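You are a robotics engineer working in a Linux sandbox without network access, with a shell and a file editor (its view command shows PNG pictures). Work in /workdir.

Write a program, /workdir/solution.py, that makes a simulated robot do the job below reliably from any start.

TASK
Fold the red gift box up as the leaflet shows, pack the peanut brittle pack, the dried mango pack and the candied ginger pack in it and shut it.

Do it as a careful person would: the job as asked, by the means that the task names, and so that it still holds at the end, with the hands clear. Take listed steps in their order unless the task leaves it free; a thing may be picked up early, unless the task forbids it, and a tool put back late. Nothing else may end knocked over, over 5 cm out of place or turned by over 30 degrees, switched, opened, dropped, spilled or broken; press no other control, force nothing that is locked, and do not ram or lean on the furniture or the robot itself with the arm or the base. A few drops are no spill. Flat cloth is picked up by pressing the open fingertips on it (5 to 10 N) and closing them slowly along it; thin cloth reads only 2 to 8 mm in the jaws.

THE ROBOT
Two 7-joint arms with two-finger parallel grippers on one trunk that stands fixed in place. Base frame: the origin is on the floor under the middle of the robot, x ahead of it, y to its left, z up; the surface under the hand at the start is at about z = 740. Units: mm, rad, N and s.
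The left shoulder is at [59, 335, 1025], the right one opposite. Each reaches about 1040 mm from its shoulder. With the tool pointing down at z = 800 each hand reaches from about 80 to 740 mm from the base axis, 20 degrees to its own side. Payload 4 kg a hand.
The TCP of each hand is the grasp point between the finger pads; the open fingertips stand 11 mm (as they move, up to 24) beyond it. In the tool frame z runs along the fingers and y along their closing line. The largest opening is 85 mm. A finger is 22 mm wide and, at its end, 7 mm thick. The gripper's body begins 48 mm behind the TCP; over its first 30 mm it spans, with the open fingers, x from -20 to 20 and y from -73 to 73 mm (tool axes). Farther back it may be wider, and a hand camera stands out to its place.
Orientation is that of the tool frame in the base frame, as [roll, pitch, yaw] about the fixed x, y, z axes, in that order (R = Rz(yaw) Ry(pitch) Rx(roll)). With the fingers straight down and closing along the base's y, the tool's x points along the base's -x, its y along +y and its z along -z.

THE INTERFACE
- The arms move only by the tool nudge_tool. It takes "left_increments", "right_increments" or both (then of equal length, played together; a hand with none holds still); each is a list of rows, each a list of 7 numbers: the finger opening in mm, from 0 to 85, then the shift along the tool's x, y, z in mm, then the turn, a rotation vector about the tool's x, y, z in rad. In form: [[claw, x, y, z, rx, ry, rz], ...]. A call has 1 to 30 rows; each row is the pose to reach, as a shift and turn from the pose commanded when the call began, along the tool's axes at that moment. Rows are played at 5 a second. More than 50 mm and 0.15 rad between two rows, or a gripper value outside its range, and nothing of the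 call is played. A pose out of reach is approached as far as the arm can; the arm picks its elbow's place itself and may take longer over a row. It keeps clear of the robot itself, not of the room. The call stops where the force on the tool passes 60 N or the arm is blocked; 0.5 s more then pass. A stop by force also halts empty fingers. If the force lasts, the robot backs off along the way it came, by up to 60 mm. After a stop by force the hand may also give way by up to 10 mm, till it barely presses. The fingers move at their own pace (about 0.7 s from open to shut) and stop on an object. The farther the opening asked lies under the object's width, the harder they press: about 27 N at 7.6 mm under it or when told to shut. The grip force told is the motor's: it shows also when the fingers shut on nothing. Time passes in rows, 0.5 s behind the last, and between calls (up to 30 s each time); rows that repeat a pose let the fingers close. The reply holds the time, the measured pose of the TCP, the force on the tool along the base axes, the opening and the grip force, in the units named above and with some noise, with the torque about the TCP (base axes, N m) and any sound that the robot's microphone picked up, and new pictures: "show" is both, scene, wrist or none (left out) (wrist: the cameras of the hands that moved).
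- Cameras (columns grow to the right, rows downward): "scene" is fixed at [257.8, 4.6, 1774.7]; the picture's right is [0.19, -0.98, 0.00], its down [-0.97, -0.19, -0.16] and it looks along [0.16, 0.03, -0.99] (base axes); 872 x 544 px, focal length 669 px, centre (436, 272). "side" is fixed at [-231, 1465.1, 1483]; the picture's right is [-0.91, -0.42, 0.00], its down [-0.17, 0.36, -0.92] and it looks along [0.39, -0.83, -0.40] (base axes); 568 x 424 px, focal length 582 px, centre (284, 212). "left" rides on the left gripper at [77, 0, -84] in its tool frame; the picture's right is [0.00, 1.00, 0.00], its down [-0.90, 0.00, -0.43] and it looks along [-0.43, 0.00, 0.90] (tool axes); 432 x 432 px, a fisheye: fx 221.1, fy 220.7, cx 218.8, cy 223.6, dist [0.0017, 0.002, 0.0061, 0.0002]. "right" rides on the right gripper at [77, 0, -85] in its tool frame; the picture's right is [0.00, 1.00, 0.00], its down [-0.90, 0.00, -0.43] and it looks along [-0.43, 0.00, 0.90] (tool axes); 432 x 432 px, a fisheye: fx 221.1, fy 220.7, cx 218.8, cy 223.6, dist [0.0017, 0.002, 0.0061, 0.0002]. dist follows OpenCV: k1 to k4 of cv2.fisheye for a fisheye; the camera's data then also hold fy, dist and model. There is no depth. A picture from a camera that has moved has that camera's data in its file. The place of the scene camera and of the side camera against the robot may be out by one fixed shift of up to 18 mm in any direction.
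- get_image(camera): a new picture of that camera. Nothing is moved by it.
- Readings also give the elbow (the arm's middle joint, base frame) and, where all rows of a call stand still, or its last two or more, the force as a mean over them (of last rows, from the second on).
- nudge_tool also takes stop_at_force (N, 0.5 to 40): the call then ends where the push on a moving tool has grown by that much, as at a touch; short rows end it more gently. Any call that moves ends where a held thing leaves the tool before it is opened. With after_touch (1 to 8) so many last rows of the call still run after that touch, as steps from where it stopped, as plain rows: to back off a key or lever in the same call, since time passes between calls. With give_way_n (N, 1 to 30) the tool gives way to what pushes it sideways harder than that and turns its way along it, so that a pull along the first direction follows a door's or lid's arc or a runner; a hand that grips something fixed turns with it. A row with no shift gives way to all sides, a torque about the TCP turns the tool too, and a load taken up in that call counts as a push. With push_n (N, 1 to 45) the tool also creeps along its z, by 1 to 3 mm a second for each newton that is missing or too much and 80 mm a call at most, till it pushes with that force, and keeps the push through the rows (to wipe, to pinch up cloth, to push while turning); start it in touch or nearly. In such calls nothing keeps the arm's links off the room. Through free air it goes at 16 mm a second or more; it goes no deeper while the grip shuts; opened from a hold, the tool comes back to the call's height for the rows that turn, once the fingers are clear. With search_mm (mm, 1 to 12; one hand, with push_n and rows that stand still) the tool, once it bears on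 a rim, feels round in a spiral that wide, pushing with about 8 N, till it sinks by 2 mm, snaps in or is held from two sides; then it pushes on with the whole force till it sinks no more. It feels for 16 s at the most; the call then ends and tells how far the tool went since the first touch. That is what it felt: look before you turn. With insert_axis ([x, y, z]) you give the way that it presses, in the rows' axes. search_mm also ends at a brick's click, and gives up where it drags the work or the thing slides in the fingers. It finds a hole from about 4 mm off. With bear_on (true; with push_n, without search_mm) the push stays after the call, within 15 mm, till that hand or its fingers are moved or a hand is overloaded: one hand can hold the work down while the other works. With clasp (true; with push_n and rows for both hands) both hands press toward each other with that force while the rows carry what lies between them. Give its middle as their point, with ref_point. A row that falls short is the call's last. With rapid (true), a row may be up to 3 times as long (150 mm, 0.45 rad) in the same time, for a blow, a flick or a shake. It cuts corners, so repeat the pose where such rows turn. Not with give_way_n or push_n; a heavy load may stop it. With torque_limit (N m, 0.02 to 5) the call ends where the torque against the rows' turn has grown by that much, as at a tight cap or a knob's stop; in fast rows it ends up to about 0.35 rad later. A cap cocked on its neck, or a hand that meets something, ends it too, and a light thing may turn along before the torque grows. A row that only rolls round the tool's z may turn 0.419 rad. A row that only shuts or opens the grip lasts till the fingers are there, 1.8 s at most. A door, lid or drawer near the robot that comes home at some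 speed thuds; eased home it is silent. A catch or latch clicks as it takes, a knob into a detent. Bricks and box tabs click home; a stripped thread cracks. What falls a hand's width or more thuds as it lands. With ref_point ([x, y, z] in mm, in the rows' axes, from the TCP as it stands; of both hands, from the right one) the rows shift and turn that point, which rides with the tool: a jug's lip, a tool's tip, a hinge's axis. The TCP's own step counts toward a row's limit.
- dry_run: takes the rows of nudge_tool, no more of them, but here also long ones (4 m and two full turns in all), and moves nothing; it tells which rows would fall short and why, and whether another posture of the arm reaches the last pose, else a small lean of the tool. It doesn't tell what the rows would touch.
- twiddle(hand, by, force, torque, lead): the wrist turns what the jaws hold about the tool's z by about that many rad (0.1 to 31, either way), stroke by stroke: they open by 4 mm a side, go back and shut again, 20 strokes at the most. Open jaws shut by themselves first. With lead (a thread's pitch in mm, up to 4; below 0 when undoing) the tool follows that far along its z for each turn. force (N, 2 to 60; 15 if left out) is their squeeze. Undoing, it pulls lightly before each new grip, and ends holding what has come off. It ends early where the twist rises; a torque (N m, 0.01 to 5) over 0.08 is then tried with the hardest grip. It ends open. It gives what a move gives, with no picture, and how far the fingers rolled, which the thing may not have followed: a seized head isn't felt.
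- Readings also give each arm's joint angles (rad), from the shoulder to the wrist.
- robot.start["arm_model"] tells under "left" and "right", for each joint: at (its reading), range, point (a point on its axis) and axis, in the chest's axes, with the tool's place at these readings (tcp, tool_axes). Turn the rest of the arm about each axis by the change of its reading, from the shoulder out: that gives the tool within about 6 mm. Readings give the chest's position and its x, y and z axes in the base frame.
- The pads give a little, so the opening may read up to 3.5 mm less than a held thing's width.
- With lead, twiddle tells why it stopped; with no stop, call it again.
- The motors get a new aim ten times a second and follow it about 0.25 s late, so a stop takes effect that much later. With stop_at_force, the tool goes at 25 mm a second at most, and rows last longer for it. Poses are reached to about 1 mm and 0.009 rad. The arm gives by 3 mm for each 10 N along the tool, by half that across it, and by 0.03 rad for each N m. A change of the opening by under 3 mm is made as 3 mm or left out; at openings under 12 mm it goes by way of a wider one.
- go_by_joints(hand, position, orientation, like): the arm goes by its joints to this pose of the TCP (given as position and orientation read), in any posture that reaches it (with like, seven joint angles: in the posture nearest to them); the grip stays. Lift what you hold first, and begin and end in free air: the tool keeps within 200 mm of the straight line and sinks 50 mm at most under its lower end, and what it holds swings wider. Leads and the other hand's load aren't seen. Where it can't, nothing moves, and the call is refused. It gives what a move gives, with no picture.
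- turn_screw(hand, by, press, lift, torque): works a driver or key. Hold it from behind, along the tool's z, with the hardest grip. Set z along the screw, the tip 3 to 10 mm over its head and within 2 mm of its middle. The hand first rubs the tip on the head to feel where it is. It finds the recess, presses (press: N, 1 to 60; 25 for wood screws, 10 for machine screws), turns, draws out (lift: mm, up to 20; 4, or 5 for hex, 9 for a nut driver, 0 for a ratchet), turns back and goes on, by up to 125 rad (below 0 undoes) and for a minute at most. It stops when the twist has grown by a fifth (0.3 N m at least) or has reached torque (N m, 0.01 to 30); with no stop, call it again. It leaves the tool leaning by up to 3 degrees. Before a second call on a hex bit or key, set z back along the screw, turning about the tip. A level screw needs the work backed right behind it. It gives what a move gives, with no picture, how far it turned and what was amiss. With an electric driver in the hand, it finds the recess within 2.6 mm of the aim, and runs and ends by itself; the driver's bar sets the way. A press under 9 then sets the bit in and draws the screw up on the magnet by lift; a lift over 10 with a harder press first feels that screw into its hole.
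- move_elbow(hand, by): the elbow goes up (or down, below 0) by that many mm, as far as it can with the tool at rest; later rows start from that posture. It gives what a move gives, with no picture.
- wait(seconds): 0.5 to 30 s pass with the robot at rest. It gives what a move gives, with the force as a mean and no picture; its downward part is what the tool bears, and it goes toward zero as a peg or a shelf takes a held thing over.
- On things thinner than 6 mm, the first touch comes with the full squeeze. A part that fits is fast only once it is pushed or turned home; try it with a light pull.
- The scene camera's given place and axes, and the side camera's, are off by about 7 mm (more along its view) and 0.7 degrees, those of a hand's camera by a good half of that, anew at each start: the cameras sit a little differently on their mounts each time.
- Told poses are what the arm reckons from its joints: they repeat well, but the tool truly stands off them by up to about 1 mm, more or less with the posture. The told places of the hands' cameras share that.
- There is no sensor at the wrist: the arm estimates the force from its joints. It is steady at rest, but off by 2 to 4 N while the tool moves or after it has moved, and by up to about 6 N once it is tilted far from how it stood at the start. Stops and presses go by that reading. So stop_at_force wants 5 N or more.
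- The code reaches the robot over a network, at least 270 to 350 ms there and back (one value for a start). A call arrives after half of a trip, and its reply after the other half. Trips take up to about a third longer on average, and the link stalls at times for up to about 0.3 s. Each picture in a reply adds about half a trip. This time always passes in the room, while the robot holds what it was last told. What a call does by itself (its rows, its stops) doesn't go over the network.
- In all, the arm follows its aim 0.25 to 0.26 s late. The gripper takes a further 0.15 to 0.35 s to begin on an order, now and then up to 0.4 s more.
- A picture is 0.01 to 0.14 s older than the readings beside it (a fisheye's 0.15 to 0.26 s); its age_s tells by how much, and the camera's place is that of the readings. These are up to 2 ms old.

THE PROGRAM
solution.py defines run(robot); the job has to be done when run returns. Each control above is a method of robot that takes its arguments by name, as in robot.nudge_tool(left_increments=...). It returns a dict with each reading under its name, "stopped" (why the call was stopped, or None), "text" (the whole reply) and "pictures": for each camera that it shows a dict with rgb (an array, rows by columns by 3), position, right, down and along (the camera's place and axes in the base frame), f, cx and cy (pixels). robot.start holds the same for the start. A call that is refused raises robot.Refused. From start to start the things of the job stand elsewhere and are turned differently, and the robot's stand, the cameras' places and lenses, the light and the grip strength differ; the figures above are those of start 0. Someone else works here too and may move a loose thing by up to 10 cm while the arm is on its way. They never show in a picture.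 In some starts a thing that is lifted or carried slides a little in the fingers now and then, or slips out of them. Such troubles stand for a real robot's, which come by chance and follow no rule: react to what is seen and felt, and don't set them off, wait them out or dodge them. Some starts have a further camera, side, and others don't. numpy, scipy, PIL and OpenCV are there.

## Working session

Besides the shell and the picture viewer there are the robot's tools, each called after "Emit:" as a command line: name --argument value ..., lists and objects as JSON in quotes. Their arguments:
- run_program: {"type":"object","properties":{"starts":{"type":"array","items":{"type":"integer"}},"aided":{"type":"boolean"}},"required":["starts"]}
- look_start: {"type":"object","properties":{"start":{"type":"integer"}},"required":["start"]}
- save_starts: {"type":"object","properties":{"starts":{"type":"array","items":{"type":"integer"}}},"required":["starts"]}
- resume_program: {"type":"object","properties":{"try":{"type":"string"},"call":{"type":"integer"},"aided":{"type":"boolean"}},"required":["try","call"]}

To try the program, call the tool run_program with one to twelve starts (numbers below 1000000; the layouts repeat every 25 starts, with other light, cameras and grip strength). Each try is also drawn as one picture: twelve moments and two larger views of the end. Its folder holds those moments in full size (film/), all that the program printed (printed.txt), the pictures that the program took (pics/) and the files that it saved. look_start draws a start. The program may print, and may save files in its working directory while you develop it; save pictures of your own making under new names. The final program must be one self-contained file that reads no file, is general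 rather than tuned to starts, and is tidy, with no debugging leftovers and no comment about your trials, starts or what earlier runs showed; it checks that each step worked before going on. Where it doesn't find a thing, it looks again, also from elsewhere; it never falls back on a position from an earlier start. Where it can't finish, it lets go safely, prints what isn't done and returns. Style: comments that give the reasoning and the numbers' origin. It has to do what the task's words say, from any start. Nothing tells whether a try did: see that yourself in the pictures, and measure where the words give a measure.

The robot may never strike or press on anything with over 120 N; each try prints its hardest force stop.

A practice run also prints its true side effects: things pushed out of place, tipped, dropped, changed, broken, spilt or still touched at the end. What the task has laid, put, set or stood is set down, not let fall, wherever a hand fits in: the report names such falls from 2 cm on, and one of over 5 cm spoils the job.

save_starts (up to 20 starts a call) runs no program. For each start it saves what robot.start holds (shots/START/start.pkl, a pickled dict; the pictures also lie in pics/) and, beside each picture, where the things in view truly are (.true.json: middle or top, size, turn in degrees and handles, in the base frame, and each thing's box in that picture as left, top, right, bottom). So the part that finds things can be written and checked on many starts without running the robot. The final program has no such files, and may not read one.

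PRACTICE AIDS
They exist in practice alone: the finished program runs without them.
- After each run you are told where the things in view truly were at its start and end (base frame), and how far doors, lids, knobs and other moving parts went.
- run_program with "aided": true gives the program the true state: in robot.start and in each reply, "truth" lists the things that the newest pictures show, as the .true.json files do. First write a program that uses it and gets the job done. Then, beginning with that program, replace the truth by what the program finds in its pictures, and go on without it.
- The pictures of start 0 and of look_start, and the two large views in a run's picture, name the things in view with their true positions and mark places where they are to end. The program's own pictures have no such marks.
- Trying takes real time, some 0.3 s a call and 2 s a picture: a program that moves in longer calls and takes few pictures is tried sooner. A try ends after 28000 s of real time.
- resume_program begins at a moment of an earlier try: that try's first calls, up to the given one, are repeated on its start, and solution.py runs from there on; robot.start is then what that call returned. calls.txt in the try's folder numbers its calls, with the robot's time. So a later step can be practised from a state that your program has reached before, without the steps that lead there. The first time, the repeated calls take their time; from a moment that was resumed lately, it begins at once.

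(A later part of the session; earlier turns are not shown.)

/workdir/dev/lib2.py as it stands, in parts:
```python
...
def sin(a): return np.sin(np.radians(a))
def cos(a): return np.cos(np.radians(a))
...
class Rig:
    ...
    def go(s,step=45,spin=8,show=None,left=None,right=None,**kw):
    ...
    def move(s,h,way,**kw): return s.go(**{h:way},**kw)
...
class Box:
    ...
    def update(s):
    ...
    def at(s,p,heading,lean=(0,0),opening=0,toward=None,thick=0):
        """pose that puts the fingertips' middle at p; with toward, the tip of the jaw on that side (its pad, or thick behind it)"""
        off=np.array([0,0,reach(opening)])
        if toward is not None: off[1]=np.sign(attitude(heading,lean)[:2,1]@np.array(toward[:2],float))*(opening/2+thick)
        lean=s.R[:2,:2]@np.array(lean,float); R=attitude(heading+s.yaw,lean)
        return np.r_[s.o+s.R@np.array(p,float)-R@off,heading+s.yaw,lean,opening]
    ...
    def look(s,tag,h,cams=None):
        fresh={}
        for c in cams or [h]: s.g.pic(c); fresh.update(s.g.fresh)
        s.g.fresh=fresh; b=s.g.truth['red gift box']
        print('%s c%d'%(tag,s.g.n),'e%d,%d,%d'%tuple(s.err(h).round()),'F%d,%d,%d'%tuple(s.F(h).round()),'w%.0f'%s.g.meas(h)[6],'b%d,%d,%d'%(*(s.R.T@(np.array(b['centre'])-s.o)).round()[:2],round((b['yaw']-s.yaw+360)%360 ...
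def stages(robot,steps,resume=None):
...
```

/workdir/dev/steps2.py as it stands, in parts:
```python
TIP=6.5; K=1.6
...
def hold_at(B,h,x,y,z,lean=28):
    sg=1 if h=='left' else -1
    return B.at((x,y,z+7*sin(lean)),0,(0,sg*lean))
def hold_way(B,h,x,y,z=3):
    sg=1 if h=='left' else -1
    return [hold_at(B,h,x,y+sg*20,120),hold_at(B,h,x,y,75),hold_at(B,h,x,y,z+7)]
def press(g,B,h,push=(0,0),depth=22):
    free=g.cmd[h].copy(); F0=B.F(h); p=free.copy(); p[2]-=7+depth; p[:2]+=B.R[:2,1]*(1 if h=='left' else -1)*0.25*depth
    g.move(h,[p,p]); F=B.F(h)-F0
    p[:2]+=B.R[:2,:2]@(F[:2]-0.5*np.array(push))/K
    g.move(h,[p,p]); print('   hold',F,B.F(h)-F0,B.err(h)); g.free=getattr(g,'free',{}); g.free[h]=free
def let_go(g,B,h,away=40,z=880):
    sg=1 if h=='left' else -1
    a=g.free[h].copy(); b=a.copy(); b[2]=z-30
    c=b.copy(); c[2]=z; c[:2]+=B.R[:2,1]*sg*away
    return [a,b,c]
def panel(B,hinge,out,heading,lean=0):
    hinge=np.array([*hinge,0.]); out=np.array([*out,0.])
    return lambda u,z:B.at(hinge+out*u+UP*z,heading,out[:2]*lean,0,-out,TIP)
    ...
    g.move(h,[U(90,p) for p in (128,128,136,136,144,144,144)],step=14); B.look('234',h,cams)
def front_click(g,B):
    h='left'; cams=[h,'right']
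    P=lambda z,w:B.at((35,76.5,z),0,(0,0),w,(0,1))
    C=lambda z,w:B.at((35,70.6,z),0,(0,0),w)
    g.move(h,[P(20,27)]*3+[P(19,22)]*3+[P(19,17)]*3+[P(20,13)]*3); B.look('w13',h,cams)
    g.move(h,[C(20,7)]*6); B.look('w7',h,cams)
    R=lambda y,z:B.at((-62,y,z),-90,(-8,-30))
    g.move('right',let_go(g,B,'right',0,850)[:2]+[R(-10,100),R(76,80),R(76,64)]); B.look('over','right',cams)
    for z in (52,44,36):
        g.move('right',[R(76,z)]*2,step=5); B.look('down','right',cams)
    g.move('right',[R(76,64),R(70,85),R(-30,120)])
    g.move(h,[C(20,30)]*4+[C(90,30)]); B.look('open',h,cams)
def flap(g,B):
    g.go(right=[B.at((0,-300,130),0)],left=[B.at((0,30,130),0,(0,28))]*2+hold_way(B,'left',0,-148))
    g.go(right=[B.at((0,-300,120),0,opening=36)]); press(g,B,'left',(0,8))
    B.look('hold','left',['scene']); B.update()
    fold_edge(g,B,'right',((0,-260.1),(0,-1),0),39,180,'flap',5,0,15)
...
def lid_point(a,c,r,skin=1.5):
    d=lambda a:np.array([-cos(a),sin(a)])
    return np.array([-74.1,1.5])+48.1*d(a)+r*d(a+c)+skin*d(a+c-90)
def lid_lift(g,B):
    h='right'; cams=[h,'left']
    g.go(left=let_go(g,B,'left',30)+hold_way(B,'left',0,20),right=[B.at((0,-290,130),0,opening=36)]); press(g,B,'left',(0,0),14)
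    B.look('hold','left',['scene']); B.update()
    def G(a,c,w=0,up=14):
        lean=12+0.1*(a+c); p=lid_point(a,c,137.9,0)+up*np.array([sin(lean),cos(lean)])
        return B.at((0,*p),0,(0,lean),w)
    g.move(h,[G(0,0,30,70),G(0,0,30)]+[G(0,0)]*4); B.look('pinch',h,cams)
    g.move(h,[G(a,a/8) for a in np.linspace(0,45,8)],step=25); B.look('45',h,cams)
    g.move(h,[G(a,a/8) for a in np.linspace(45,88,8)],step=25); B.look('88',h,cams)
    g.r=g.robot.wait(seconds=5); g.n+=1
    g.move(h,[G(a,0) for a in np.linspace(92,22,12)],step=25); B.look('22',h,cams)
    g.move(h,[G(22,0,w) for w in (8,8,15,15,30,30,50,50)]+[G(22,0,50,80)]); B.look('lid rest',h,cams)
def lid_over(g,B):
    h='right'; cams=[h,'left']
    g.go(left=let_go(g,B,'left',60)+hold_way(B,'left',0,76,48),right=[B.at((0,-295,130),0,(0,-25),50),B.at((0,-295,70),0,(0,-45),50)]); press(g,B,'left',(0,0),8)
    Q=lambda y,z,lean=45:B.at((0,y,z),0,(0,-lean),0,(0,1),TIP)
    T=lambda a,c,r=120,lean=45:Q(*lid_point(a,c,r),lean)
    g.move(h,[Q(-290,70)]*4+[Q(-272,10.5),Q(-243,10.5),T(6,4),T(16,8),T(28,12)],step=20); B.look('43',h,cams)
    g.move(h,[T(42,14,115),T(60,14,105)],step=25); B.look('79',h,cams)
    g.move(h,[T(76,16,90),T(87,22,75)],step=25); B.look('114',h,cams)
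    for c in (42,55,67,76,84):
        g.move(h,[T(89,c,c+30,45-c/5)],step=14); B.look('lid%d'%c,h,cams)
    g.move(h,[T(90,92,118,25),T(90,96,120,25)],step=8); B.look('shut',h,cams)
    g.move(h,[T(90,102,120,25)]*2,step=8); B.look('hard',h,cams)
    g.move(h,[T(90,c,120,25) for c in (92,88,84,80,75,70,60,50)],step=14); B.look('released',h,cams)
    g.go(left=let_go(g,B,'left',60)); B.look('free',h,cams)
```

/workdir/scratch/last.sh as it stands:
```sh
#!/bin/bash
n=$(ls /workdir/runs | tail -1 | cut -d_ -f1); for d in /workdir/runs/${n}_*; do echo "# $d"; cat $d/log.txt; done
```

Emit:
resume_program --try "024_start3" --call 75 --aided true

```text
start 3: the program ran to its end; ended at 419 s after 150 calls; force stops 0; side effects: gift box front is still touched; gift box inner is still touched; gift box left back ear is still touched; picture: runs/026_start3/film.png
truly, at the start (base frame, mm): red gift box middle [492.0, 104.0, 741.0], turned 179.0 degrees; peanut brittle pack middle [470.0, -300.0, 758.0], turned -119.0 degrees; red gift box inside top [492.0, 102.0, 743.0], turned 179.0 degrees; dried mango pack middle [539.0, -338.0, 758.0], turned -119.0 degrees; candied ginger pack middle [607.0, -376.0, 758.0], turned -119.0 degrees; sweets board middle [539.0, -338.0, 744.0], turned -119.0 degrees; red gift box lid flap middle [486.0, -175.0, 741.0], turned to 0.0 degrees (shut 90.0, open 0.0); red gift box left lid wing middle [593.0, -92.0, 741.0], turned to 0.0 degrees (shut 90.0, open 0.0); red gift box lid middle [488.0, -87.0, 741.0], turned to -0.0 degrees (shut 90.0, open 0.0); red gift box right side middle [377.0, 107.0, 741.0], turned to 0.0 degrees (shut 90.0, open 0.0); red gift box back wall middle [490.0, 6.0, 741.0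], turned to -0.0 degrees (shut 90.0, open 0.0); red gift box front wall middle [495.0, 202.0, 741.0], turned to -0.0 degrees (shut 90.0, open 0.0); red gift box right back ear middle [375.0, 9.0, 741.0], turned to 0.0 degrees (shut 90.0, open 0.0); red gift box right front ear middle [379.0, 207.0, 741.0], turned to -0.0 degrees (shut 90.0, open 0.0); red gift box wall top middle [495.0, 230.0, 741.0], turned to -0.0 degrees (shut 90.0, open 0.0); red gift box right lid wing middle [383.0, -88.0, 741.0], turned to 0.0 degrees (shut 90.0, open 0.0)
truly, at the end (base frame, mm): red gift box middle [261.0, -386.0, 836.0], turned 166.0 degrees; peanut brittle pack middle [477.0, -299.0, 758.0], turned -120.0 degrees; red gift box inside top [260.0, -388.0, 838.0], turned 166.0 degrees; dried mango pack middle [564.0, -291.0, 758.0], turned -105.0 degrees; candied ginger pack middle [610.0, -370.0, 758.0], turned -120.0 degrees; red gift box left front ear middle [339.0, -335.0, 866.0], turned to 89.3 degrees (shut 90.0, open 0.0); red gift box left back ear middle [307.0, -475.0, 851.0], turned to 84.7 degrees (shut 90.0, open 0.0); red gift box front wall middle [279.0, -316.0, 868.0], turned to 87.5 degrees (shut 90.0, open 0.0); red gift box wall top middle [278.0, -321.0, 894.0], turned to 50.2 degrees (shut 90.0, open 0.0); red gift box inner wall middle [275.0, -332.0, 874.0], turned to 101.8 degrees (shut 90.0, open 0.0); red gift box back wall middle [237.0, -481.0, 824.0], turned to -4.5 degrees (shut 90.0, open 0.0); red gift box left side middle [350.0, -410.0, 857.0], turned to 88.2 degrees (shut 90.0, open 0.0); red gift box right back ear middle [179.0, -447.0, 855.0], turned to 78.9 degrees (shut 90.0, open 0.0); red gift box right front ear middle [216.0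, -305.0, 871.0], turned to 89.3 degrees (shut 90.0, open 0.0); red gift box lid middle [227.0, -513.0, 751.0], turned to -70.9 degrees (shut 90.0, open 0.0); red gift box right side middle [171.0, -367.0, 863.0], turned to 88.2 degrees (shut 90.0, open 0.0)
truly, parts that move: red gift box lid flap turns from 90 (shut) to 0 (open) degrees: 0 at the start, 0 to 14.9 on the way, 1.4 at the end; red gift box left lid wing turns from 90 (shut) to 0 (open) degrees: 0 at the start, -0.8 to 0 on the way, -0.8 at the end; red gift box lid turns from 90 (shut) to 0 (open) degrees: -0 at the start, -140 to -0 on the way, -70.9 at the end; red gift box right side turns from 90 (shut) to 0 (open) degrees: 0 at the start, 0 to 89.1 on the way, 88.2 at the end; red gift box back wall turns from 90 (shut) to 0 (open) degrees: -0 at the start, -36 to 1.4 on the way, -4.5 at the end; red gift box front wall turns from 90 (shut) to 0 (open) degrees: -0 at the start, -0 to 90.7 on the way, 87.5 at the end; red gift box right back ear turns from 90 (shut) to 0 (open) degrees: 0 at the start, 0 to 79.5 on the way, 78.9 at the end; red gift box right front ear turns from 90 (shut) to 0 (open) degrees: -0 at the start, -0 to 92.2 on the way, 89.3 at the end
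```

```bash
cd /workdir; bash scratch/last.sh | grep -v -e give -e '   hold' -e lifted -e '^wing [lt]' -e '^flap [lt]' | cut -c1-190
```

```text
# /workdir/runs/026_start3
== front_over after call 75 t181
122 c78 e-1,0,1 F1,5,-1 w50 b0,-1,0  fw=85 iw=29 Fbe=79 Ffe=89 Fs=83 Nbe=79 Nfe=89 Ns=83 wt=9
149 c81 e0,1,1 F0,5,0 w50 b0,-1,0  fw=91 iw=42 Ffe=91 Nfe=91 wt=15
179 c84 e0,-1,2 F-1,2,3 w50 b0,-1,0  iw=69 wt=19
209 c87 e0,-2,2 F0,0,3 w42 b0,-1,0  iw=99
234 c90 e0,-3,5 F-2,-3,9 w36 b0,-1,0  fw=89 iw=114 Ffe=90 Fs=84 Nfe=90 wt=22
== front_click after call 90 t197
w13 c93 e0,-3,3 F0,-4,4 w15 b0,-1,0  iw=123 Fs=87 Ns=87 wt=45
w7 c96 e0,0,1 F1,-2,0 w10 b0,-1,0  iw=121 wt=58
over c99 e0,0,0 F2,-1,1 w0 b0,0,0  iw=120 wt=60
down c102 e1,1,6 F1,-2,10 w0 b0,0,0  
down c105 e1,2,14 F-3,-5,21 w0 b0,0,0 tilt1 iw=118 wt=61
down c108 e1,2,22 F-5,-7,32 w0 b0,0,0 tilt1 iw=114 wt=66
open c112 e0,1,0 F0,0,-2 w30 b1,15,0 tilt12 bw=1 fw=86 iw=94 wt=48
== flap after call 112 t224
hold c117 e3,-1,22 F-5,8,34 w9 b-31,-216,0 tilt29 bw=-2 fw=90 iw=112 Fs=89 L=-1 wt=68
  STOP 123 stopped in row 5 (right hand): the held thing left the tool; the commanded 
flap rest c130 e0,0,-1 F1,-1,0 w0 b1,-1,0 tilt28 iw=110 L=-64 wt=70
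== wings after call 130 t266
  STOP 132 stopped in row 2 (left hand): the arm was blocked; the commanded pose is no
  STOP 133 stopped in row 3 (left hand): the arm was blocked; the commanded pose is no
hold c134 e0,0,0 F0,10,0 w34 b3,-210,-38 tilt67 bw=-35 iw=117 L=-110 Lfl=3 wt=63
  TEXT 135 right hand out of reach, approached as far as the arm can: row 7 (row 7: joint 4, 7 at its end (1 is at the shoulder); short by 28.0 mm and 0.0 rad)
   joints right [-1.22, 0.63, -1.08, 2.54, 1.4, 0.58, -3.08]
  STOP 135 out of reach
  TEXT 136 right hand out of reach, approached as far as the arm can: row 2 (row 2: joint 4, 7 at its end (1 is at the shoulder); short by 13.0 mm and 0.0 rad)
   joints right [-1.07, 0.56, -0.83, 2.54, 1.44, 0.41, -3.08]
  STOP 136 out of reach
wing rest c147 e2,1,-1 F3,-1,1 w0 b21,-38,19 tilt34 
  TEXT 149 left hand out of reach, approached as far as the arm can: row 10 (row 10: joint 4 at its end (1 is at the shoulder); short by 40.0 mm and 0.07 rad)
   joints left [0.96, 1.38, -0.17, 0.03, -0.19, 1.46, -0.7]
  STOP 149 out of reach
hold c152 e0,-1,0 F-2,1,-2 w9 b-65,-172,9 tilt26 bw=-11
wing rest c165 e0,0,0 F2,-1,-1 w0 b0,2,-2 tilt27 
== lid_lift after call 166 t347
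hold c170 e3,-6,18 F-1,0,13 w9 b-58,-48,-1 tilt30 bw=-6 L=-82
pinch c173 e1,1,0 F1,0,0 w0 b0,0,0 tilt30 wt=62
45 c176 e0,0,0 F1,-1,0 w0 b0,0,0 tilt30 iw=117
88 c179 e-1,-1,0 F2,-1,1 w0 b0,0,0 tilt30 
22 c183 e0,1,-1 F2,0,1 w0 b1,0,0 tilt30 
lid rest c186 e1,0,-1 F2,-1,0 w50 b1,0,0 tilt30 
== lid_over after call 186 t378
43 c192 e0,0,-1 F2,-2,0 w0 b-60,11,-1 tilt28 
79 c195 e0,0,-1 F2,-1,1 w0 b-60,11,-1 tilt28 
114 c198 e0,1,0 F2,-2,1 w0 b-60,11,-1 tilt28 
lid42 c201 e0,0,0 F1,-1,3 w0 b-60,12,-1 tilt28 Fbe=131
lid55 c204 e0,0,0 F1,-2,2 w0 b-59,12,-1 tilt28 Fbe=151
lid67 c207 e0,1,0 F2,-2,2 w0 b-59,12,-1 tilt28 Fbe=158
lid76 c210 e0,0,0 F2,-2,2 w0 b-59,12,-1 tilt28 
lid84 c213 e0,0,1 F2,-2,5 w0 b-60,12,-1 tilt27 Fbe=161
shut c216 e-1,0,3 F0,-1,11 w0 b-61,16,0 tilt25 
hard c219 e-3,3,3 F-2,1,12 w0 b-63,16,0 tilt24 
released c222 e0,0,1 F2,-2,1 w0 b-59,12,-1 tilt28 Fbe=142
free c225 e-3,0,2 F-5,-2,8 w0 b-51,77,3 tilt6 bw=-4 fw=88 iw=102 Fbe=85 L=-71 wt=50
== end after call 225 t418
```

```bash
cd /workdir; python3 - <<'E'
s=open('dev/steps2.py').read()
i=s.index("def front_click"); j=s.index("def flap")
s=s[:i]+'''def front_click(g,B):
    h='left'; cams=[h,'right']
    P=lambda z,w:B.at((35,76.5,z),0,(0,0),w,(0,1))
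    C=lambda z,w:B.at((35,70.6,z),0,(0,0),w)
    g.move(h,[P(20,27)]*3+[P(19,22)]*3+[P(19,17)]*3+[P(20,13)]*3); B.look('w13',h,cams)
    R=lambda y,z:B.at((-62,y,z),-90,(-8,-30))
    g.move('right',let_go(g,B,'right',0,850)[:2]+[R(-10,100),R(76,80),R(76,64)])
    for z in (50,42):
        g.move('right',[R(76,z)]*2,step=5); B.look('down','right',cams)
    g.move(h,[C(20,4)]*6); B.look('w4',h,cams)
    g.move('right',[R(76,34)]*2,step=5); B.look('down','right',cams)
    g.move(h,[C(20,13)]*6); B.look('w13',h,cams)
    g.move(h,[C(20,4)]*6); B.look('w4',h,cams)
    g.move('right',[R(76,64),R(70,85),R(-30,120)])
    g.move(h,[C(20,20)]*4); B.look('open',h,cams)
'''+s[j:]
open('dev/steps2.py','w').write(s)
E
cat > dev/e4.py <<'E'
def run(robot):
    stages(robot,[front_over,front_click],('026_start3','front_click'))
E
cat dev/lib2.py dev/steps2.py dev/e4.py > solution.py; python3 -m py_compile solution.py
```

```text
(no output)
```

Emit:
resume_program --try "026_start3" --call 90 --aided true

```text
start 3: the program ran to its end; ended at 232 s after 26 calls; force stops 0; side effects: none; picture: runs/027_start3/film.png
truly, at the start (base frame, mm): red gift box middle [492.0, 104.0, 741.0], turned 179.0 degrees; peanut brittle pack middle [470.0, -300.0, 758.0], turned -119.0 degrees; red gift box inside top [492.0, 102.0, 743.0], turned 179.0 degrees; dried mango pack middle [539.0, -338.0, 758.0], turned -119.0 degrees; candied ginger pack middle [607.0, -376.0, 758.0], turned -119.0 degrees; sweets board middle [539.0, -338.0, 744.0], turned -119.0 degrees; red gift box lid flap middle [486.0, -175.0, 741.0], turned to 0.0 degrees (shut 90.0, open 0.0); red gift box left lid wing middle [593.0, -92.0, 741.0], turned to 0.0 degrees (shut 90.0,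 open 0.0); red gift box lid middle [488.0, -87.0, 741.0], turned to -0.0 degrees (shut 90.0, open 0.0); red gift box right side middle [377.0, 107.0, 741.0], turned to 0.0 degrees (shut 90.0, open 0.0); red gift box back wall middle [490.0, 6.0, 741.0], turned to -0.0 degrees (shut 90.0, open 0.0); red gift box front wall middle [495.0, 202.0, 741.0], turned to -0.0 degrees (shut 90.0, open 0.0); red gift box right back ear middle [375.0, 9.0, 741.0], turned to 0.0 degrees (shut 90.0, open 0.0); red gift box right front ear middle [379.0, 207.0, 741.0], turned to -0.0 degrees (shut 90.0, open 0.0); red gift box wall top middle [495.0, 230.0, 741.0], turned to -0.0 degrees (shut 90.0, open 0.0); red gift box right lid wing middle [383.0, -88.0, 741.0], turned to 0.0 degrees (shut 90.0, open 0.0)
truly, at the end (base frame, mm): red gift box middle [522.0, 110.0, 742.0], turned 180.0 degrees; peanut brittle pack middle [470.0, -300.0, 758.0], turned -119.0 degrees; red gift box inside top [522.0, 109.0, 743.0], turned 180.0 degrees; dried mango pack middle [539.0, -338.0, 758.0], turned -119.0 degrees; candied ginger pack middle [607.0, -376.0, 758.0], turned -119.0 degrees; red gift box wall top middle [522.0, 181.0, 790.0], turned to 82.4 degrees (shut 90.0, open 0.0); red gift box inner wall middle [522.0, 178.0, 767.0], turned to 96.7 degrees (shut 90.0, open 0.0); red gift box front wall middle [522.0, 185.0, 766.0], turned to 89.4 degrees (shut 90.0, open 0.0); red gift box left side middle [614.0, 110.0, 766.0], turned to 88.9 degrees (shut 90.0, open 0.0); red gift box right front ear middle [459.0, 181.0, 766.0], turned to 89.6 degrees (shut 90.0, open 0.0); red gift box right back ear middle [456.0, 35.0, 766.0], turned to 79.0 degrees (shut 90.0, open 0.0);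 red gift box right side middle [430.0, 111.0, 766.0], turned to 88.9 degrees (shut 90.0, open 0.0); red gift box left back ear middle [587.0, 35.0, 766.0], turned to 79.1 degrees (shut 90.0, open 0.0); red gift box back wall middle [522.0, 12.0, 742.0], turned to -0.0 degrees (shut 90.0, open 0.0); red gift box right lid wing middle [416.0, -84.0, 742.0], turned to 0.1 degrees (shut 90.0, open 0.0); red gift box lid middle [522.0, -81.0, 741.0], turned to 0.0 degrees (shut 90.0, open 0.0)
truly, parts that move: red gift box lid flap turns from 90 (shut) to 0 (open) degrees: 0 at the start, 0 to 0 on the way, 0 at the end; red gift box left lid wing turns from 90 (shut) to 0 (open) degrees: 0 at the start, 0 to 0 on the way, 0 at the end; red gift box lid turns from 90 (shut) to 0 (open) degrees: -0 at the start, -0.3 to -0 on the way, 0 at the end; red gift box right side turns from 90 (shut) to 0 (open) degrees: 0 at the start, 0 to 88.9 on the way, 88.9 at the end; red gift box back wall turns from 90 (shut) to 0 (open) degrees: -0 at the start, -1.3 to -0 on the way, -0 at the end; red gift box front wall turns from 90 (shut) to 0 (open) degrees: -0 at the start, -0 to 90.7 on the way, 89.4 at the end; red gift box right back ear turns from 90 (shut) to 0 (open) degrees: 0 at the start, 0 to 79 on the way, 79 at the end; red gift box right front ear turns from 90 (shut) to 0 (open) degrees: -0 at the start, -0 to 92.2 on the way, 89.6 at the end
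```

```bash
cd /workdir; bash scratch/last.sh | cut -c1-190; ls runs/027_start3/pics | tail -4
```

```text
# /workdir/runs/027_start3
== front_click after call 90 t198
w13 c93 e0,-3,2 F0,-4,5 w15 b0,-1,0  fw=90 iw=123 Fbe=79 Ffe=90 Fs=87 Nbe=79 Nfe=90 Ns=87 wt=45
down c97 e1,1,8 F0,-2,13 w0 b0,1,0 tilt1 iw=120 wt=51
down c100 e1,2,16 F-2,-5,24 w0 b0,1,0 tilt1 iw=118 wt=53
w4 c103 e0,1,0 F2,2,-2 w9 b0,1,0 tilt1 iw=120 wt=60
down c106 e1,2,23 F-5,-9,34 w0 b0,1,0 tilt1 
  TEXT 107 heard: click, click
w13 c109 e-1,0,0 F0,2,-2 w14 b0,1,-1 tilt1 bw=-1 iw=96 Fs=89 Ns=89 wt=83
w4 c112 e0,1,0 F-1,4,-1 w10 b0,1,-1  wt=84
open c116 e1,-1,0 F1,0,-2 w20 b2,-1,0  bw=-0 wt=82
== end after call 116 t231
150_left.json
150_left.png
151_right.json
151_right.png
```

```bash
cd /workdir
cat > dev/e4.py <<'E'
def end(g,B):
    g.move('left',[B.at((35,70.6,100),0,(0,0),20)])
def run(robot):
    stages(robot,[end,flap,wings,lid_lift],('027_start3','end'))
E
cat dev/lib2.py dev/steps2.py dev/e4.py > solution.py; python3 -m py_compile solution.py
```

```text
(no output)
```

Emit:
resume_program --try "027_start3" --call 116 --aided true

```text
start 3: the program ran to its end; ended at 367 s after 66 calls; force stops 0; side effects: gift box is still touched; gift box roll is still touched; picture: runs/028_start3/film.png
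truly, at the start (base frame, mm): red gift box middle [492.0, 104.0, 741.0], turned 179.0 degrees; peanut brittle pack middle [470.0, -300.0, 758.0], turned -119.0 degrees; red gift box inside top [492.0, 102.0, 743.0], turned 179.0 degrees; dried mango pack middle [539.0, -338.0, 758.0], turned -119.0 degrees; candied ginger pack middle [607.0, -376.0, 758.0], turned -119.0 degrees; sweets board middle [539.0, -338.0, 744.0], turned -119.0 degrees; red gift box lid flap middle [486.0, -175.0, 741.0], turned to 0.0 degrees (shut 90.0, open 0.0); red gift box left lid wing middle [593.0, -92.0, 741.0], turned to 0.0 degrees (shut 90.0, open 0.0); red gift box lid middle [488.0, -87.0, 741.0], turned to -0.0 degrees (shut 90.0, open 0.0); red gift box right side middle [377.0, 107.0, 741.0], turned to 0.0 degrees (shut 90.0, open 0.0); red gift box back wall middle [490.0, 6.0, 741.0], turned to -0.0 degrees (shut 90.0, open 0.0); red gift box front wall middle [495.0, 202.0, 741.0], turned to -0.0 degrees (shut 90.0, open 0.0); red gift box right back ear middle [375.0, 9.0, 741.0], turned to 0.0 degrees (shut 90.0, open 0.0); red gift box right front ear middle [379.0, 207.0, 741.0], turned to -0.0 degrees (shut 90.0, open 0.0); red gift box wall top middle [495.0, 230.0, 741.0], turned to -0.0 degrees (shut 90.0, open 0.0); red gift box right lid wing middle [383.0, -88.0, 741.0], turned to 0.0 degrees (shut 90.0, open 0.0)
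truly, at the end (base frame, mm): red gift box middle [519.0, 117.0, 759.0], turned -180.0 degrees; peanut brittle pack middle [470.0, -300.0, 758.0], turned -119.0 degrees; red gift box inside top [519.0, 116.0, 761.0], turned -180.0 degrees; dried mango pack middle [539.0, -338.0, 758.0], turned -119.0 degrees; candied ginger pack middle [607.0, -376.0, 758.0], turned -119.0 degrees; red gift box lid flap middle [520.0, -100.0, 903.0], turned to 43.6 degrees (shut 90.0, open 0.0); red gift box inner wall middle [519.0, 188.0, 766.0], turned to 85.1 degrees (shut 90.0, open 0.0); red gift box front wall middle [519.0, 195.0, 765.0], turned to 89.4 degrees (shut 90.0, open 0.0); red gift box wall top middle [519.0, 197.0, 788.0], turned to 95.3 degrees (shut 90.0, open 0.0); red gift box left front ear middle [582.0, 192.0, 765.0], turned to 89.6 degrees (shut 90.0, open 0.0); red gift box right front ear middle [457.0, 191.0, 765.0], turned to 89.6 degrees (shut 90.0, open 0.0); red gift box left side middle [611.0, 123.0, 782.0], turned to 89.9 degrees (shut 90.0, open 0.0); red gift box lid middle [520.0, -51.0, 834.0], turned to 34.5 degrees (shut 90.0, open 0.0); red gift box right side middle [428.0, 122.0, 782.0], turned to 89.9 degrees (shut 90.0, open 0.0); red gift box left back ear middle [585.0, 49.0, 800.0], turned to 79.2 degrees (shut 90.0, open 0.0); red gift box right back ear middle [455.0, 49.0, 800.0], turned to 79.2 degrees (shut 90.0, open 0.0)
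truly, parts that move: red gift box lid flap turns from 90 (shut) to 0 (open) degrees: 0 at the start, -2.2 to 172 on the way, 43.6 at the end; red gift box left lid wing turns from 90 (shut) to 0 (open) degrees: 0 at the start, 0 to 164.8 on the way, 94.7 at the end; red gift box lid turns from 90 (shut) to 0 (open) degrees: -0 at the start, -0.3 to 88.7 on the way, 34.5 at the end; red gift box right side turns from 90 (shut) to 0 (open) degrees: 0 at the start, 0 to 89.9 on the way, 89.9 at the end; red gift box back wall turns from 90 (shut) to 0 (open) degrees: -0 at the start, -1.3 to 11.2 on the way, 10.9 at the end; red gift box front wall turns from 90 (shut) to 0 (open) degrees: -0 at the start, -0 to 90.5 on the way, 89.4 at the end; red gift box right back ear turns from 90 (shut) to 0 (open) degrees: 0 at the start, 0 to 79.2 on the way, 79.2 at the end; red gift box right front ear turns from 90 (shut) to 0 (open) degrees: -0 at the start, -0 to 90 on the way, 89.6 at the end
```

```bash
cd /workdir; bash scratch/last.sh | grep -v -e give -e '   hold' -e lifted -e '^wing [lt]' -e '^flap [lt]' | cut -c1-190
```

```text
# /workdir/runs/028_start3
== end after call 116 t232
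== flap after call 117 t234
hold c122 e5,-4,19 F-3,3,31 w0 b2,-1,0  iw=97 Fbe=79 Fs=89 Nbe=79 Ns=89
flap rest c132 e0,0,0 F3,-1,0 w0 b0,1,0  Lfl=102
== wings after call 132 t270
hold c136 e8,-4,19 F3,-1,23 w0 b-1,1,0  Ffe=90
wing rest c146 e0,0,0 F1,-1,0 w0 b1,0,0  NLwg=96
hold c151 e1,-5,19 F-5,0,31 w0 b-2,2,0  
wing rest c161 e0,0,0 F2,0,-1 w0 b0,0,0  FLwg=95
== lid_lift after call 162 t335
hold c166 e7,-4,28 F-4,-2,52 w0 b0,1,0  fw=90 iw=85 wt=95
pinch c169 e0,0,0 F1,0,0 w3 b0,0,0  
45 c172 e0,0,0 F2,-4,0 w3 b0,1,0 tilt4 L=37 Lfl=52
88 c175 e-1,-2,-1 F3,-2,1 w3 b0,3,0 tilt15 bw=11 L=88 Lfl=-2
22 c179 e0,0,0 F1,-3,2 w3 b0,1,0 tilt7 L=27 Lfl=81 Nfe=90
lid rest c182 e0,0,0 F2,-1,0 w50 b0,3,0 tilt14 L=34 Lfl=44
== end after call 182 t366
```

```bash
cd /workdir
python3 - <<'E'
s=open('dev/steps2.py').read()
s=s.replace("""def hold_way(B,h,x,y,z=3):
    sg=1 if h=='left' else -1
    return [hold_at(B,h,x,y+sg*20,120),hold_at(B,h,x,y,75),hold_at(B,h,x,y,z+7)]""","""def hold_way(B,h,x,y,z=3,lean=28):
    sg=1 if h=='left' else -1
    return [hold_at(B,h,x,y+sg*20,120,lean),hold_at(B,h,x,y,75,lean),hold_at(B,h,x,y,z+7,lean)]""")
i=s.index("def lid_lift"); j=s.index("def lid_over")
s=s[:i]+'''def lid_lift(g,B):
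    h='right'; cams=[h,'left']
    g.go(left=let_go(g,B,'left',30)+hold_way(B,'left',0,-25,3,16),right=[B.at((0,-290,130),0,opening=36)]); press(g,B,'left',(0,0),16)
    B.look('hold','left',['scene']); B.update()
    def G(a,c,w=0,up=14,lean=-10,pull=0):
        p=lid_point(a,c,137.9+pull,0)+up*np.array([sin(lean),cos(lean)])
        return B.at((0,*p),0,(0,lean),w)
    g.move(h,[G(0,0,30,70,10),G(0,0,30,14,10)]+[G(0,0,0,14,10)]*4); B.look('pinch',h,cams)
    g.move(h,[G(a,0,pull=2) for a in np.linspace(0,45,8)],step=25); B.look('45',h,cams)
    g.move(h,[G(a,0,pull=1) for a in np.linspace(45,96,8)],step=25); B.look('96',h,cams)
    g.r=g.robot.wait(seconds=5); g.n+=1
    g.move(h,[G(a,0) for a in np.linspace(92,16,12)],step=25); B.look('16',h,cams)
    g.move(h,[G(16,0,w) for w in (8,8,15,15,30,30,60,60)]+[G(16,0,60,80)]); B.look('lid rest',h,cams)
def flap_again(g,B):
    h='right'; g.go(left=let_go(g,B,'left',30)+hold_way(B,'left',0,-148),right=[B.at((0,-320,130),0)]); press(g,B,'left',(0,0)); B.look('flat',h,[h,'left'])
    T=panel(B,(0,-260.1),(0,-1),0,15); r=30
    face=lambda a:T(r*cos(a)+1.5*sin(a),1.5+r*sin(a)-1.5*cos(a))
    over=[face(a) for a in np.linspace(30,180,14)]
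    g.move(h,[T(55,50),T(50,8),T(34,10)]+over+over[-1:],step=14); g.r=g.robot.wait(seconds=5); g.n+=1
    g.move(h,over[:2:-1]+[T(30,75)],step=14); B.look('flap rest',h)
    a=let_go(g,B,'left',30); g.move('left',a,step=12); B.look('lid rest',h,[h,'left'])
'''+s[j:]
s=s.replace("g.go(left=let_go(g,B,'left',60)+hold_way(B,'left',0,76,48),","g.go(left=hold_way(B,'left',0,76,48),")
open('dev/steps2.py','w').write(s)
E
cat > dev/e4.py <<'E'
def run(robot):
    stages(robot,[lid_lift,flap_again,lid_over],('028_start3','lid_lift'))
E
cat dev/lib2.py dev/steps2.py dev/e4.py > solution.py; python3 -m py_compile solution.py
```

```text
(no output)
```

Emit:
resume_program --try "028_start3" --call 162 --aided true

```text
start 3: the program ran to its end; ended at 438 s after 71 calls; force stops 0; side effects: gift box lid is still touched; picture: runs/029_start3/film.png
truly, at the start (base frame, mm): red gift box middle [492.0, 104.0, 741.0], turned 179.0 degrees; peanut brittle pack middle [470.0, -300.0, 758.0], turned -119.0 degrees; red gift box inside top [492.0, 102.0, 743.0], turned 179.0 degrees; dried mango pack middle [539.0, -338.0, 758.0], turned -119.0 degrees; candied ginger pack middle [607.0, -376.0, 758.0], turned -119.0 degrees; sweets board middle [539.0, -338.0, 744.0], turned -119.0 degrees; red gift box lid flap middle [486.0, -175.0, 741.0], turned to 0.0 degrees (shut 90.0, open 0.0); red gift box left lid wing middle [593.0, -92.0, 741.0], turned to 0.0 degrees (shut 90.0, open 0.0); red gift box lid middle [488.0, -87.0, 741.0], turned to -0.0 degrees (shut 90.0, open 0.0); red gift box right side middle [377.0, 107.0, 741.0], turned to 0.0 degrees (shut 90.0, open 0.0); red gift box back wall middle [490.0, 6.0, 741.0], turned to -0.0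 degrees (shut 90.0, open 0.0); red gift box front wall middle [495.0, 202.0, 741.0], turned to -0.0 degrees (shut 90.0, open 0.0); red gift box right back ear middle [375.0, 9.0, 741.0], turned to 0.0 degrees (shut 90.0, open 0.0); red gift box right front ear middle [379.0, 207.0, 741.0], turned to -0.0 degrees (shut 90.0, open 0.0); red gift box wall top middle [495.0, 230.0, 741.0], turned to -0.0 degrees (shut 90.0, open 0.0); red gift box right lid wing middle [383.0, -88.0, 741.0], turned to 0.0 degrees (shut 90.0, open 0.0)
truly, at the end (base frame, mm): red gift box middle [520.0, 113.0, 742.0], turned -180.0 degrees; peanut brittle pack middle [467.0, -291.0, 758.0], turned -120.0 degrees; red gift box inside top [520.0, 111.0, 743.0], turned -180.0 degrees; dried mango pack middle [539.0, -338.0, 758.0], turned -119.0 degrees; candied ginger pack middle [607.0, -376.0, 758.0], turned -119.0 degrees; red gift box lid flap middle [520.0, 149.0, 856.0], turned to 101.8 degrees (shut 90.0, open 0.0); red gift box lid middle [520.0, 86.0, 831.0], turned to 61.1 degrees (shut 90.0, open 0.0); red gift box right lid wing middle [435.0, 99.0, 819.0], turned to 95.2 degrees (shut 90.0, open 0.0); red gift box left lid wing middle [605.0, 100.0, 819.0], turned to 94.5 degrees (shut 90.0, open 0.0); red gift box wall top middle [520.0, 184.0, 790.0], turned to 79.5 degrees (shut 90.0, open 0.0); red gift box inner wall middle [520.0, 180.0, 767.0], turned to 99.5 degrees (shut 90.0, open 0.0); red gift box front wall middle [520.0, 187.0, 766.0], turned to 89.5 degrees (shut 90.0, open 0.0); red gift box back wall middle [520.0, 35.0, 765.0], turned to 81.2 degrees (shut 90.0, open 0.0); red gift box right side middle [428.0, 112.0, 766.0], turned to 89.6 degrees (shut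 90.0, open 0.0); red gift box left side middle [612.0, 113.0, 766.0], turned to 89.6 degrees (shut 90.0, open 0.0); red gift box right back ear middle [455.0, 41.0, 766.0], turned to 89.0 degrees (shut 90.0, open 0.0)
truly, parts that move: red gift box lid flap turns from 90 (shut) to 0 (open) degrees: 0 at the start, -18.9 to 172 on the way, 101.8 at the end; red gift box left lid wing turns from 90 (shut) to 0 (open) degrees: 0 at the start, 0 to 164.8 on the way, 94.5 at the end; red gift box lid turns from 90 (shut) to 0 (open) degrees: -0 at the start, -0 to 92.7 on the way, 61.1 at the end; red gift box right side turns from 90 (shut) to 0 (open) degrees: 0 at the start, 0 to 89.6 on the way, 89.6 at the end; red gift box back wall turns from 90 (shut) to 0 (open) degrees: -0 at the start, -0.1 to 90.7 on the way, 81.2 at the end; red gift box front wall turns from 90 (shut) to 0 (open) degrees: -0 at the start, -0 to 89.6 on the way, 89.5 at the end; red gift box right back ear turns from 90 (shut) to 0 (open) degrees: 0 at the start, 0 to 90.1 on the way, 89 at the end; red gift box right front ear turns from 90 (shut) to 0 (open) degrees: -0 at the start, -0 to 89.9 on the way, 89.9 at the end
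```

```bash
cd /workdir; bash scratch/last.sh | cut -c1-190
```

```text
# /workdir/runs/029_start3
== lid_lift after call 162 t335
   hold [-5.9  1.5 26.7] [-1.9 -0.2 25. ] [ 4.1 -3.1 14. ]
hold c166 e4,-3,14 F-2,0,24 w0 b0,2,0  fw=89 iw=97 Fbe=79 Fs=89 Lfl=102 Nbe=79 Nfe=90 Ns=89 wt=82
pinch c169 e0,0,0 F1,-2,0 w3 b0,0,0  FLwg=95 Lfl=100
45 c172 e-2,2,-5 F3,3,-8 w3 b-1,-1,0  bw=27 iw=99 Fbe=81 Ffe=90 L=24 Lfl=29 Nbe=81 wt=80
96 c175 e0,-1,-2 F1,-4,-6 w3 b0,-1,0  bw=87 Fbe=89 L=12 Lfl=-19 Nbe=89
16 c179 e0,0,2 F-1,-1,1 w3 b0,-1,0  bw=12 Fbe=79 L=5 Lfl=62 Nbe=79
lid rest c182 e0,0,0 F2,-2,1 w60 b0,-1,0  bw=18 Lfl=27
== flap_again after call 182 t366
   hold [-6.  -0.1 30.9] [-2.3 -1.4 30.5] [ 4.9 -4.  18.9]
flat c187 e0,0,0 F2,-1,1 w0 b-1,-7,0 tilt25 bw=20 NLwg=96
flap rest c191 e0,0,-1 F1,-1,1 w0 b-1,-7,0 tilt25 Lfl=102
lid rest c194 e0,0,-1 F1,-2,1 w0 b-1,0,0  
== lid_over after call 194 t394
   hold [-0.3 -0.1 -0.3] [-0.  -0.5 -1. ] [ 0.5  0.1 -0.3]
43 c200 e0,1,-1 F3,-3,2 w0 b-1,-6,0 tilt6 bw=22 L=13
79 c203 e0,0,-1 F3,-2,1 w0 b-1,-15,0 tilt25 bw=28 Fbe=81 L=22 Nbe=81
114 c206 e0,0,0 F3,-4,2 w0 b-1,-12,0 tilt17 bw=87 Fbe=89 L=18 Nbe=89
lid42 c209 e0,-1,0 F3,-4,1 w0 b0,-6,0 tilt6 bw=90 L=42
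lid55 c212 e-1,0,0 F3,-5,1 w0 b-1,-2,0  L=53
lid67 c215 e0,0,0 F2,-4,2 w0 b0,-2,0  L=66
lid76 c218 e0,-1,0 F2,-2,3 w0 b0,-2,0  L=76
lid84 c221 e1,-1,0 F3,-3,4 w0 b0,-2,0  L=84
shut c224 e2,-1,9 F-1,-8,17 w0 b1,-2,0  L=93
hard c227 e2,1,21 F-5,-11,31 w0 b1,-2,0  Lfl=104
released c230 e0,-1,0 F2,-2,2 w0 b1,-3,0  bw=81 L=61 Lfl=102
free c233 e0,0,-1 F2,-2,1 w0 b1,-2,0  
== end after call 233 t437
```

```bash
cd /workdir
python3 - <<'E'
s=open('dev/steps2.py').read()
s=s.replace("np.linspace(30,180,14)","np.linspace(30,146,12)")
i=s.index("def lid_over")
s=s[:i]+'''def lid_over(g,B):
    h='right'; cams=[h,'left']
    g.go(left=hold_way(B,'left',0,68,49),right=[B.at((0,-295,130),0,(0,-25)),B.at((0,-290,70),0,(0,-45))]); press(g,B,'left',(0,0),8)
    Q=lambda y,z,lean=45:B.at((0,y,z),0,(0,-lean),0,(0,1),TIP)
    T=lambda a,c,r=120,lean=45:Q(*lid_point(a,c,r),lean)
    g.move(h,[Q(-272,10.5),Q(-243,10.5),T(6,4),T(16,8),T(28,12),T(42,14,115),T(60,14,105)],step=20); B.look('79',h,cams)
    g.move(h,[T(76,16,90),T(87,22,75)]+[T(89,c,c+30,45-c/5) for c in (35,48,58)],step=20); B.look('lid58',h,cams)
def lid_tuck(g,B):
    h='right'; cams=[h,'left']
    Q=lambda y,z,lean=45:B.at((0,y,z),0,(0,-lean),0,(0,1),TIP)
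    T=lambda a,c,r=120,lean=45:Q(*lid_point(a,c,r),lean)
    F=lambda y,z:B.at((0,y,z),0,(0,25),0,(0,-1),TIP)
    g.move('left',[g.free['left'],F(90,62)])
    g.move(h,[T(89,68,95,30)],step=14); B.look('lid68',h,cams)
    g.move('left',[F(61,68),F(60,66)],step=10); B.look('tuck','left',cams)
    g.go(right=[T(89,74,95,30),T(89,78,95,30)],left=[F(61,60),F(63,58)],step=8); B.look('lid78',h,cams)
    g.move('left',[F(90,62),F(100,100)])
    g.move(h,[T(90,84,100,30),T(90,90,110,25),T(90,94,110,25)],step=8); B.look('shut',h,cams)
    g.move(h,[T(90,102,110,25)]*2,step=8); B.look('hard',h,cams)
    g.move(h,[T(90,c,110,25) for c in (92,88,84,80,75,70,60,45,30)],step=14); B.look('released',h,cams)
'''
open('dev/steps2.py','w').write(s)
E
cat > dev/e4.py <<'E'
def run(robot):
    stages(robot,[flap_again,lid_over,lid_tuck],('029_start3','flap_again'))
E
cat dev/lib2.py dev/steps2.py dev/e4.py > solution.py; python3 -m py_compile solution.py
```

```text
(no output)
```

Emit:
resume_program --try "029_start3" --call 182 --aided true

```text
start 3: the program ran to its end; ended at 429 s after 41 calls; force stops 0; side effects: none; picture: runs/030_start3/film.png
truly, at the start (base frame, mm): red gift box middle [492.0, 104.0, 741.0], turned 179.0 degrees; peanut brittle pack middle [470.0, -300.0, 758.0], turned -119.0 degrees; red gift box inside top [492.0, 102.0, 743.0], turned 179.0 degrees; dried mango pack middle [539.0, -338.0, 758.0], turned -119.0 degrees; candied ginger pack middle [607.0, -376.0, 758.0], turned -119.0 degrees; sweets board middle [539.0, -338.0, 744.0], turned -119.0 degrees; red gift box lid flap middle [486.0, -175.0, 741.0], turned to 0.0 degrees (shut 90.0, open 0.0); red gift box left lid wing middle [593.0, -92.0, 741.0],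 turned to 0.0 degrees (shut 90.0, open 0.0); red gift box lid middle [488.0, -87.0, 741.0], turned to -0.0 degrees (shut 90.0, open 0.0); red gift box right side middle [377.0, 107.0, 741.0], turned to 0.0 degrees (shut 90.0, open 0.0); red gift box back wall middle [490.0, 6.0, 741.0], turned to -0.0 degrees (shut 90.0, open 0.0); red gift box front wall middle [495.0, 202.0, 741.0], turned to -0.0 degrees (shut 90.0, open 0.0); red gift box right back ear middle [375.0, 9.0, 741.0], turned to 0.0 degrees (shut 90.0, open 0.0); red gift box right front ear middle [379.0, 207.0, 741.0], turned to -0.0 degrees (shut 90.0, open 0.0); red gift box wall top middle [495.0, 230.0, 741.0], turned to -0.0 degrees (shut 90.0, open 0.0); red gift box right lid wing middle [383.0, -88.0, 741.0], turned to 0.0 degrees (shut 90.0, open 0.0)
truly, at the end (base frame, mm): red gift box middle [521.0, 147.0, 742.0], turned -179.0 degrees; peanut brittle pack middle [467.0, -291.0, 758.0], turned -120.0 degrees; dried mango pack middle [539.0, -338.0, 758.0], turned -119.0 degrees; candied ginger pack middle [607.0, -376.0, 758.0], turned -119.0 degrees; red gift box wall top middle [519.0, 218.0, 790.0], turned to 79.9 degrees (shut 90.0, open 0.0); red gift box lid flap middle [519.0, 210.0, 777.0], turned to 89.3 degrees (shut 90.0, open 0.0); red gift box inner wall middle [519.0, 214.0, 767.0], turned to 99.2 degrees (shut 90.0, open 0.0); red gift box front wall middle [519.0, 222.0, 766.0], turned to 89.5 degrees (shut 90.0, open 0.0); red gift box lid middle [521.0, 140.0, 793.0], turned to 89.8 degrees (shut 90.0, open 0.0); red gift box back wall middle [522.0, 72.0, 766.0], turned to 87.1 degrees (shut 90.0, open 0.0); red gift box right lid wing middle [435.0, 142.0, 775.0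], turned to 95.5 degrees (shut 90.0, open 0.0); red gift box left lid wing middle [606.0, 145.0, 775.0], turned to 94.7 degrees (shut 90.0, open 0.0); red gift box right back ear middle [457.0, 75.0, 766.0], turned to 89.4 degrees (shut 90.0, open 0.0); red gift box left back ear middle [587.0, 78.0, 766.0], turned to 89.4 degrees (shut 90.0, open 0.0); red gift box right side middle [429.0, 145.0, 766.0], turned to 89.5 degrees (shut 90.0, open 0.0); red gift box left side middle [612.0, 149.0, 766.0], turned to 89.5 degrees (shut 90.0, open 0.0)
truly, parts that move: red gift box lid flap turns from 90 (shut) to 0 (open) degrees: 0 at the start, -18.9 to 142.4 on the way, 89.3 at the end; red gift box left lid wing turns from 90 (shut) to 0 (open) degrees: 0 at the start, 0 to 94.8 on the way, 94.7 at the end; red gift box lid turns from 90 (shut) to 0 (open) degrees: -0 at the start, -0 to 92.2 on the way, 89.8 at the end; red gift box right side turns from 90 (shut) to 0 (open) degrees: 0 at the start, 0 to 89.5 on the way, 89.5 at the end; red gift box back wall turns from 90 (shut) to 0 (open) degrees: -0 at the start, -0.1 to 90.6 on the way, 87.1 at the end; red gift box front wall turns from 90 (shut) to 0 (open) degrees: -0 at the start, -0 to 90.3 on the way, 89.5 at the end; red gift box right back ear turns from 90 (shut) to 0 (open) degrees: 0 at the start, 0 to 90.1 on the way, 89.4 at the end; red gift box right front ear turns from 90 (shut) to 0 (open) degrees: -0 at the start, -0 to 90.4 on the way, 90.4 at the end
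```

```bash
cd /workdir; bash scratch/last.sh | cut -c1-190
```

```text
# /workdir/runs/030_start3
== flap_again after call 182 t367
   hold [-6.4 -0.7 31.1] [-2.5 -1.2 30.3] [ 4.6 -4.1 18.7]
flat c187 e0,0,0 F1,-1,1 w0 b-1,-7,0 tilt25 bw=20 iw=99 Fbe=79 FLwg=95 Fs=89 L=4 Lfl=26 Nbe=79 NLwg=96 Ns=89 wt=80
flap rest c191 e1,0,0 F2,-2,1 w0 b-1,-7,0 tilt25 Lfl=72
lid rest c194 e0,0,-1 F2,-2,1 w0 b-1,0,0  
== lid_over after call 194 t393
   hold [-3.2 -0.2 16.4] [-1.4 -0.7 16.3] [ 1.7 -0.9  8. ]
79 c200 e0,1,-1 F2,-3,0 w0 b-1,1,0 tilt4 bw=26 fw=90 Fbe=81 Ffe=90 L=53
lid58 c203 e-1,1,0 F3,-2,3 w0 b1,5,1  bw=90 Fbe=90 L=54 Lfl=82 Nbe=90
== lid_tuck after call 203 t408
lid68 c207 e1,0,0 F2,-2,3 w0 b0,14,1  L=62 Lfl=72
tuck c210 e0,3,-1 F-2,6,-5 w0 b2,16,1  L=59 Lfl=116
lid78 c213 e2,0,5 F2,-6,11 w0 b2,16,1  L=71 Lfl=131
shut c217 e1,1,7 F-1,-6,14 w0 b2,32,1  L=92 Lfl=88
hard c220 e1,3,22 F-6,-9,34 w0 b3,33,1  
released c223 e0,0,0 F2,-2,0 w0 b2,32,1  bw=87 L=90 Lfl=89
== end after call 223 t428
```

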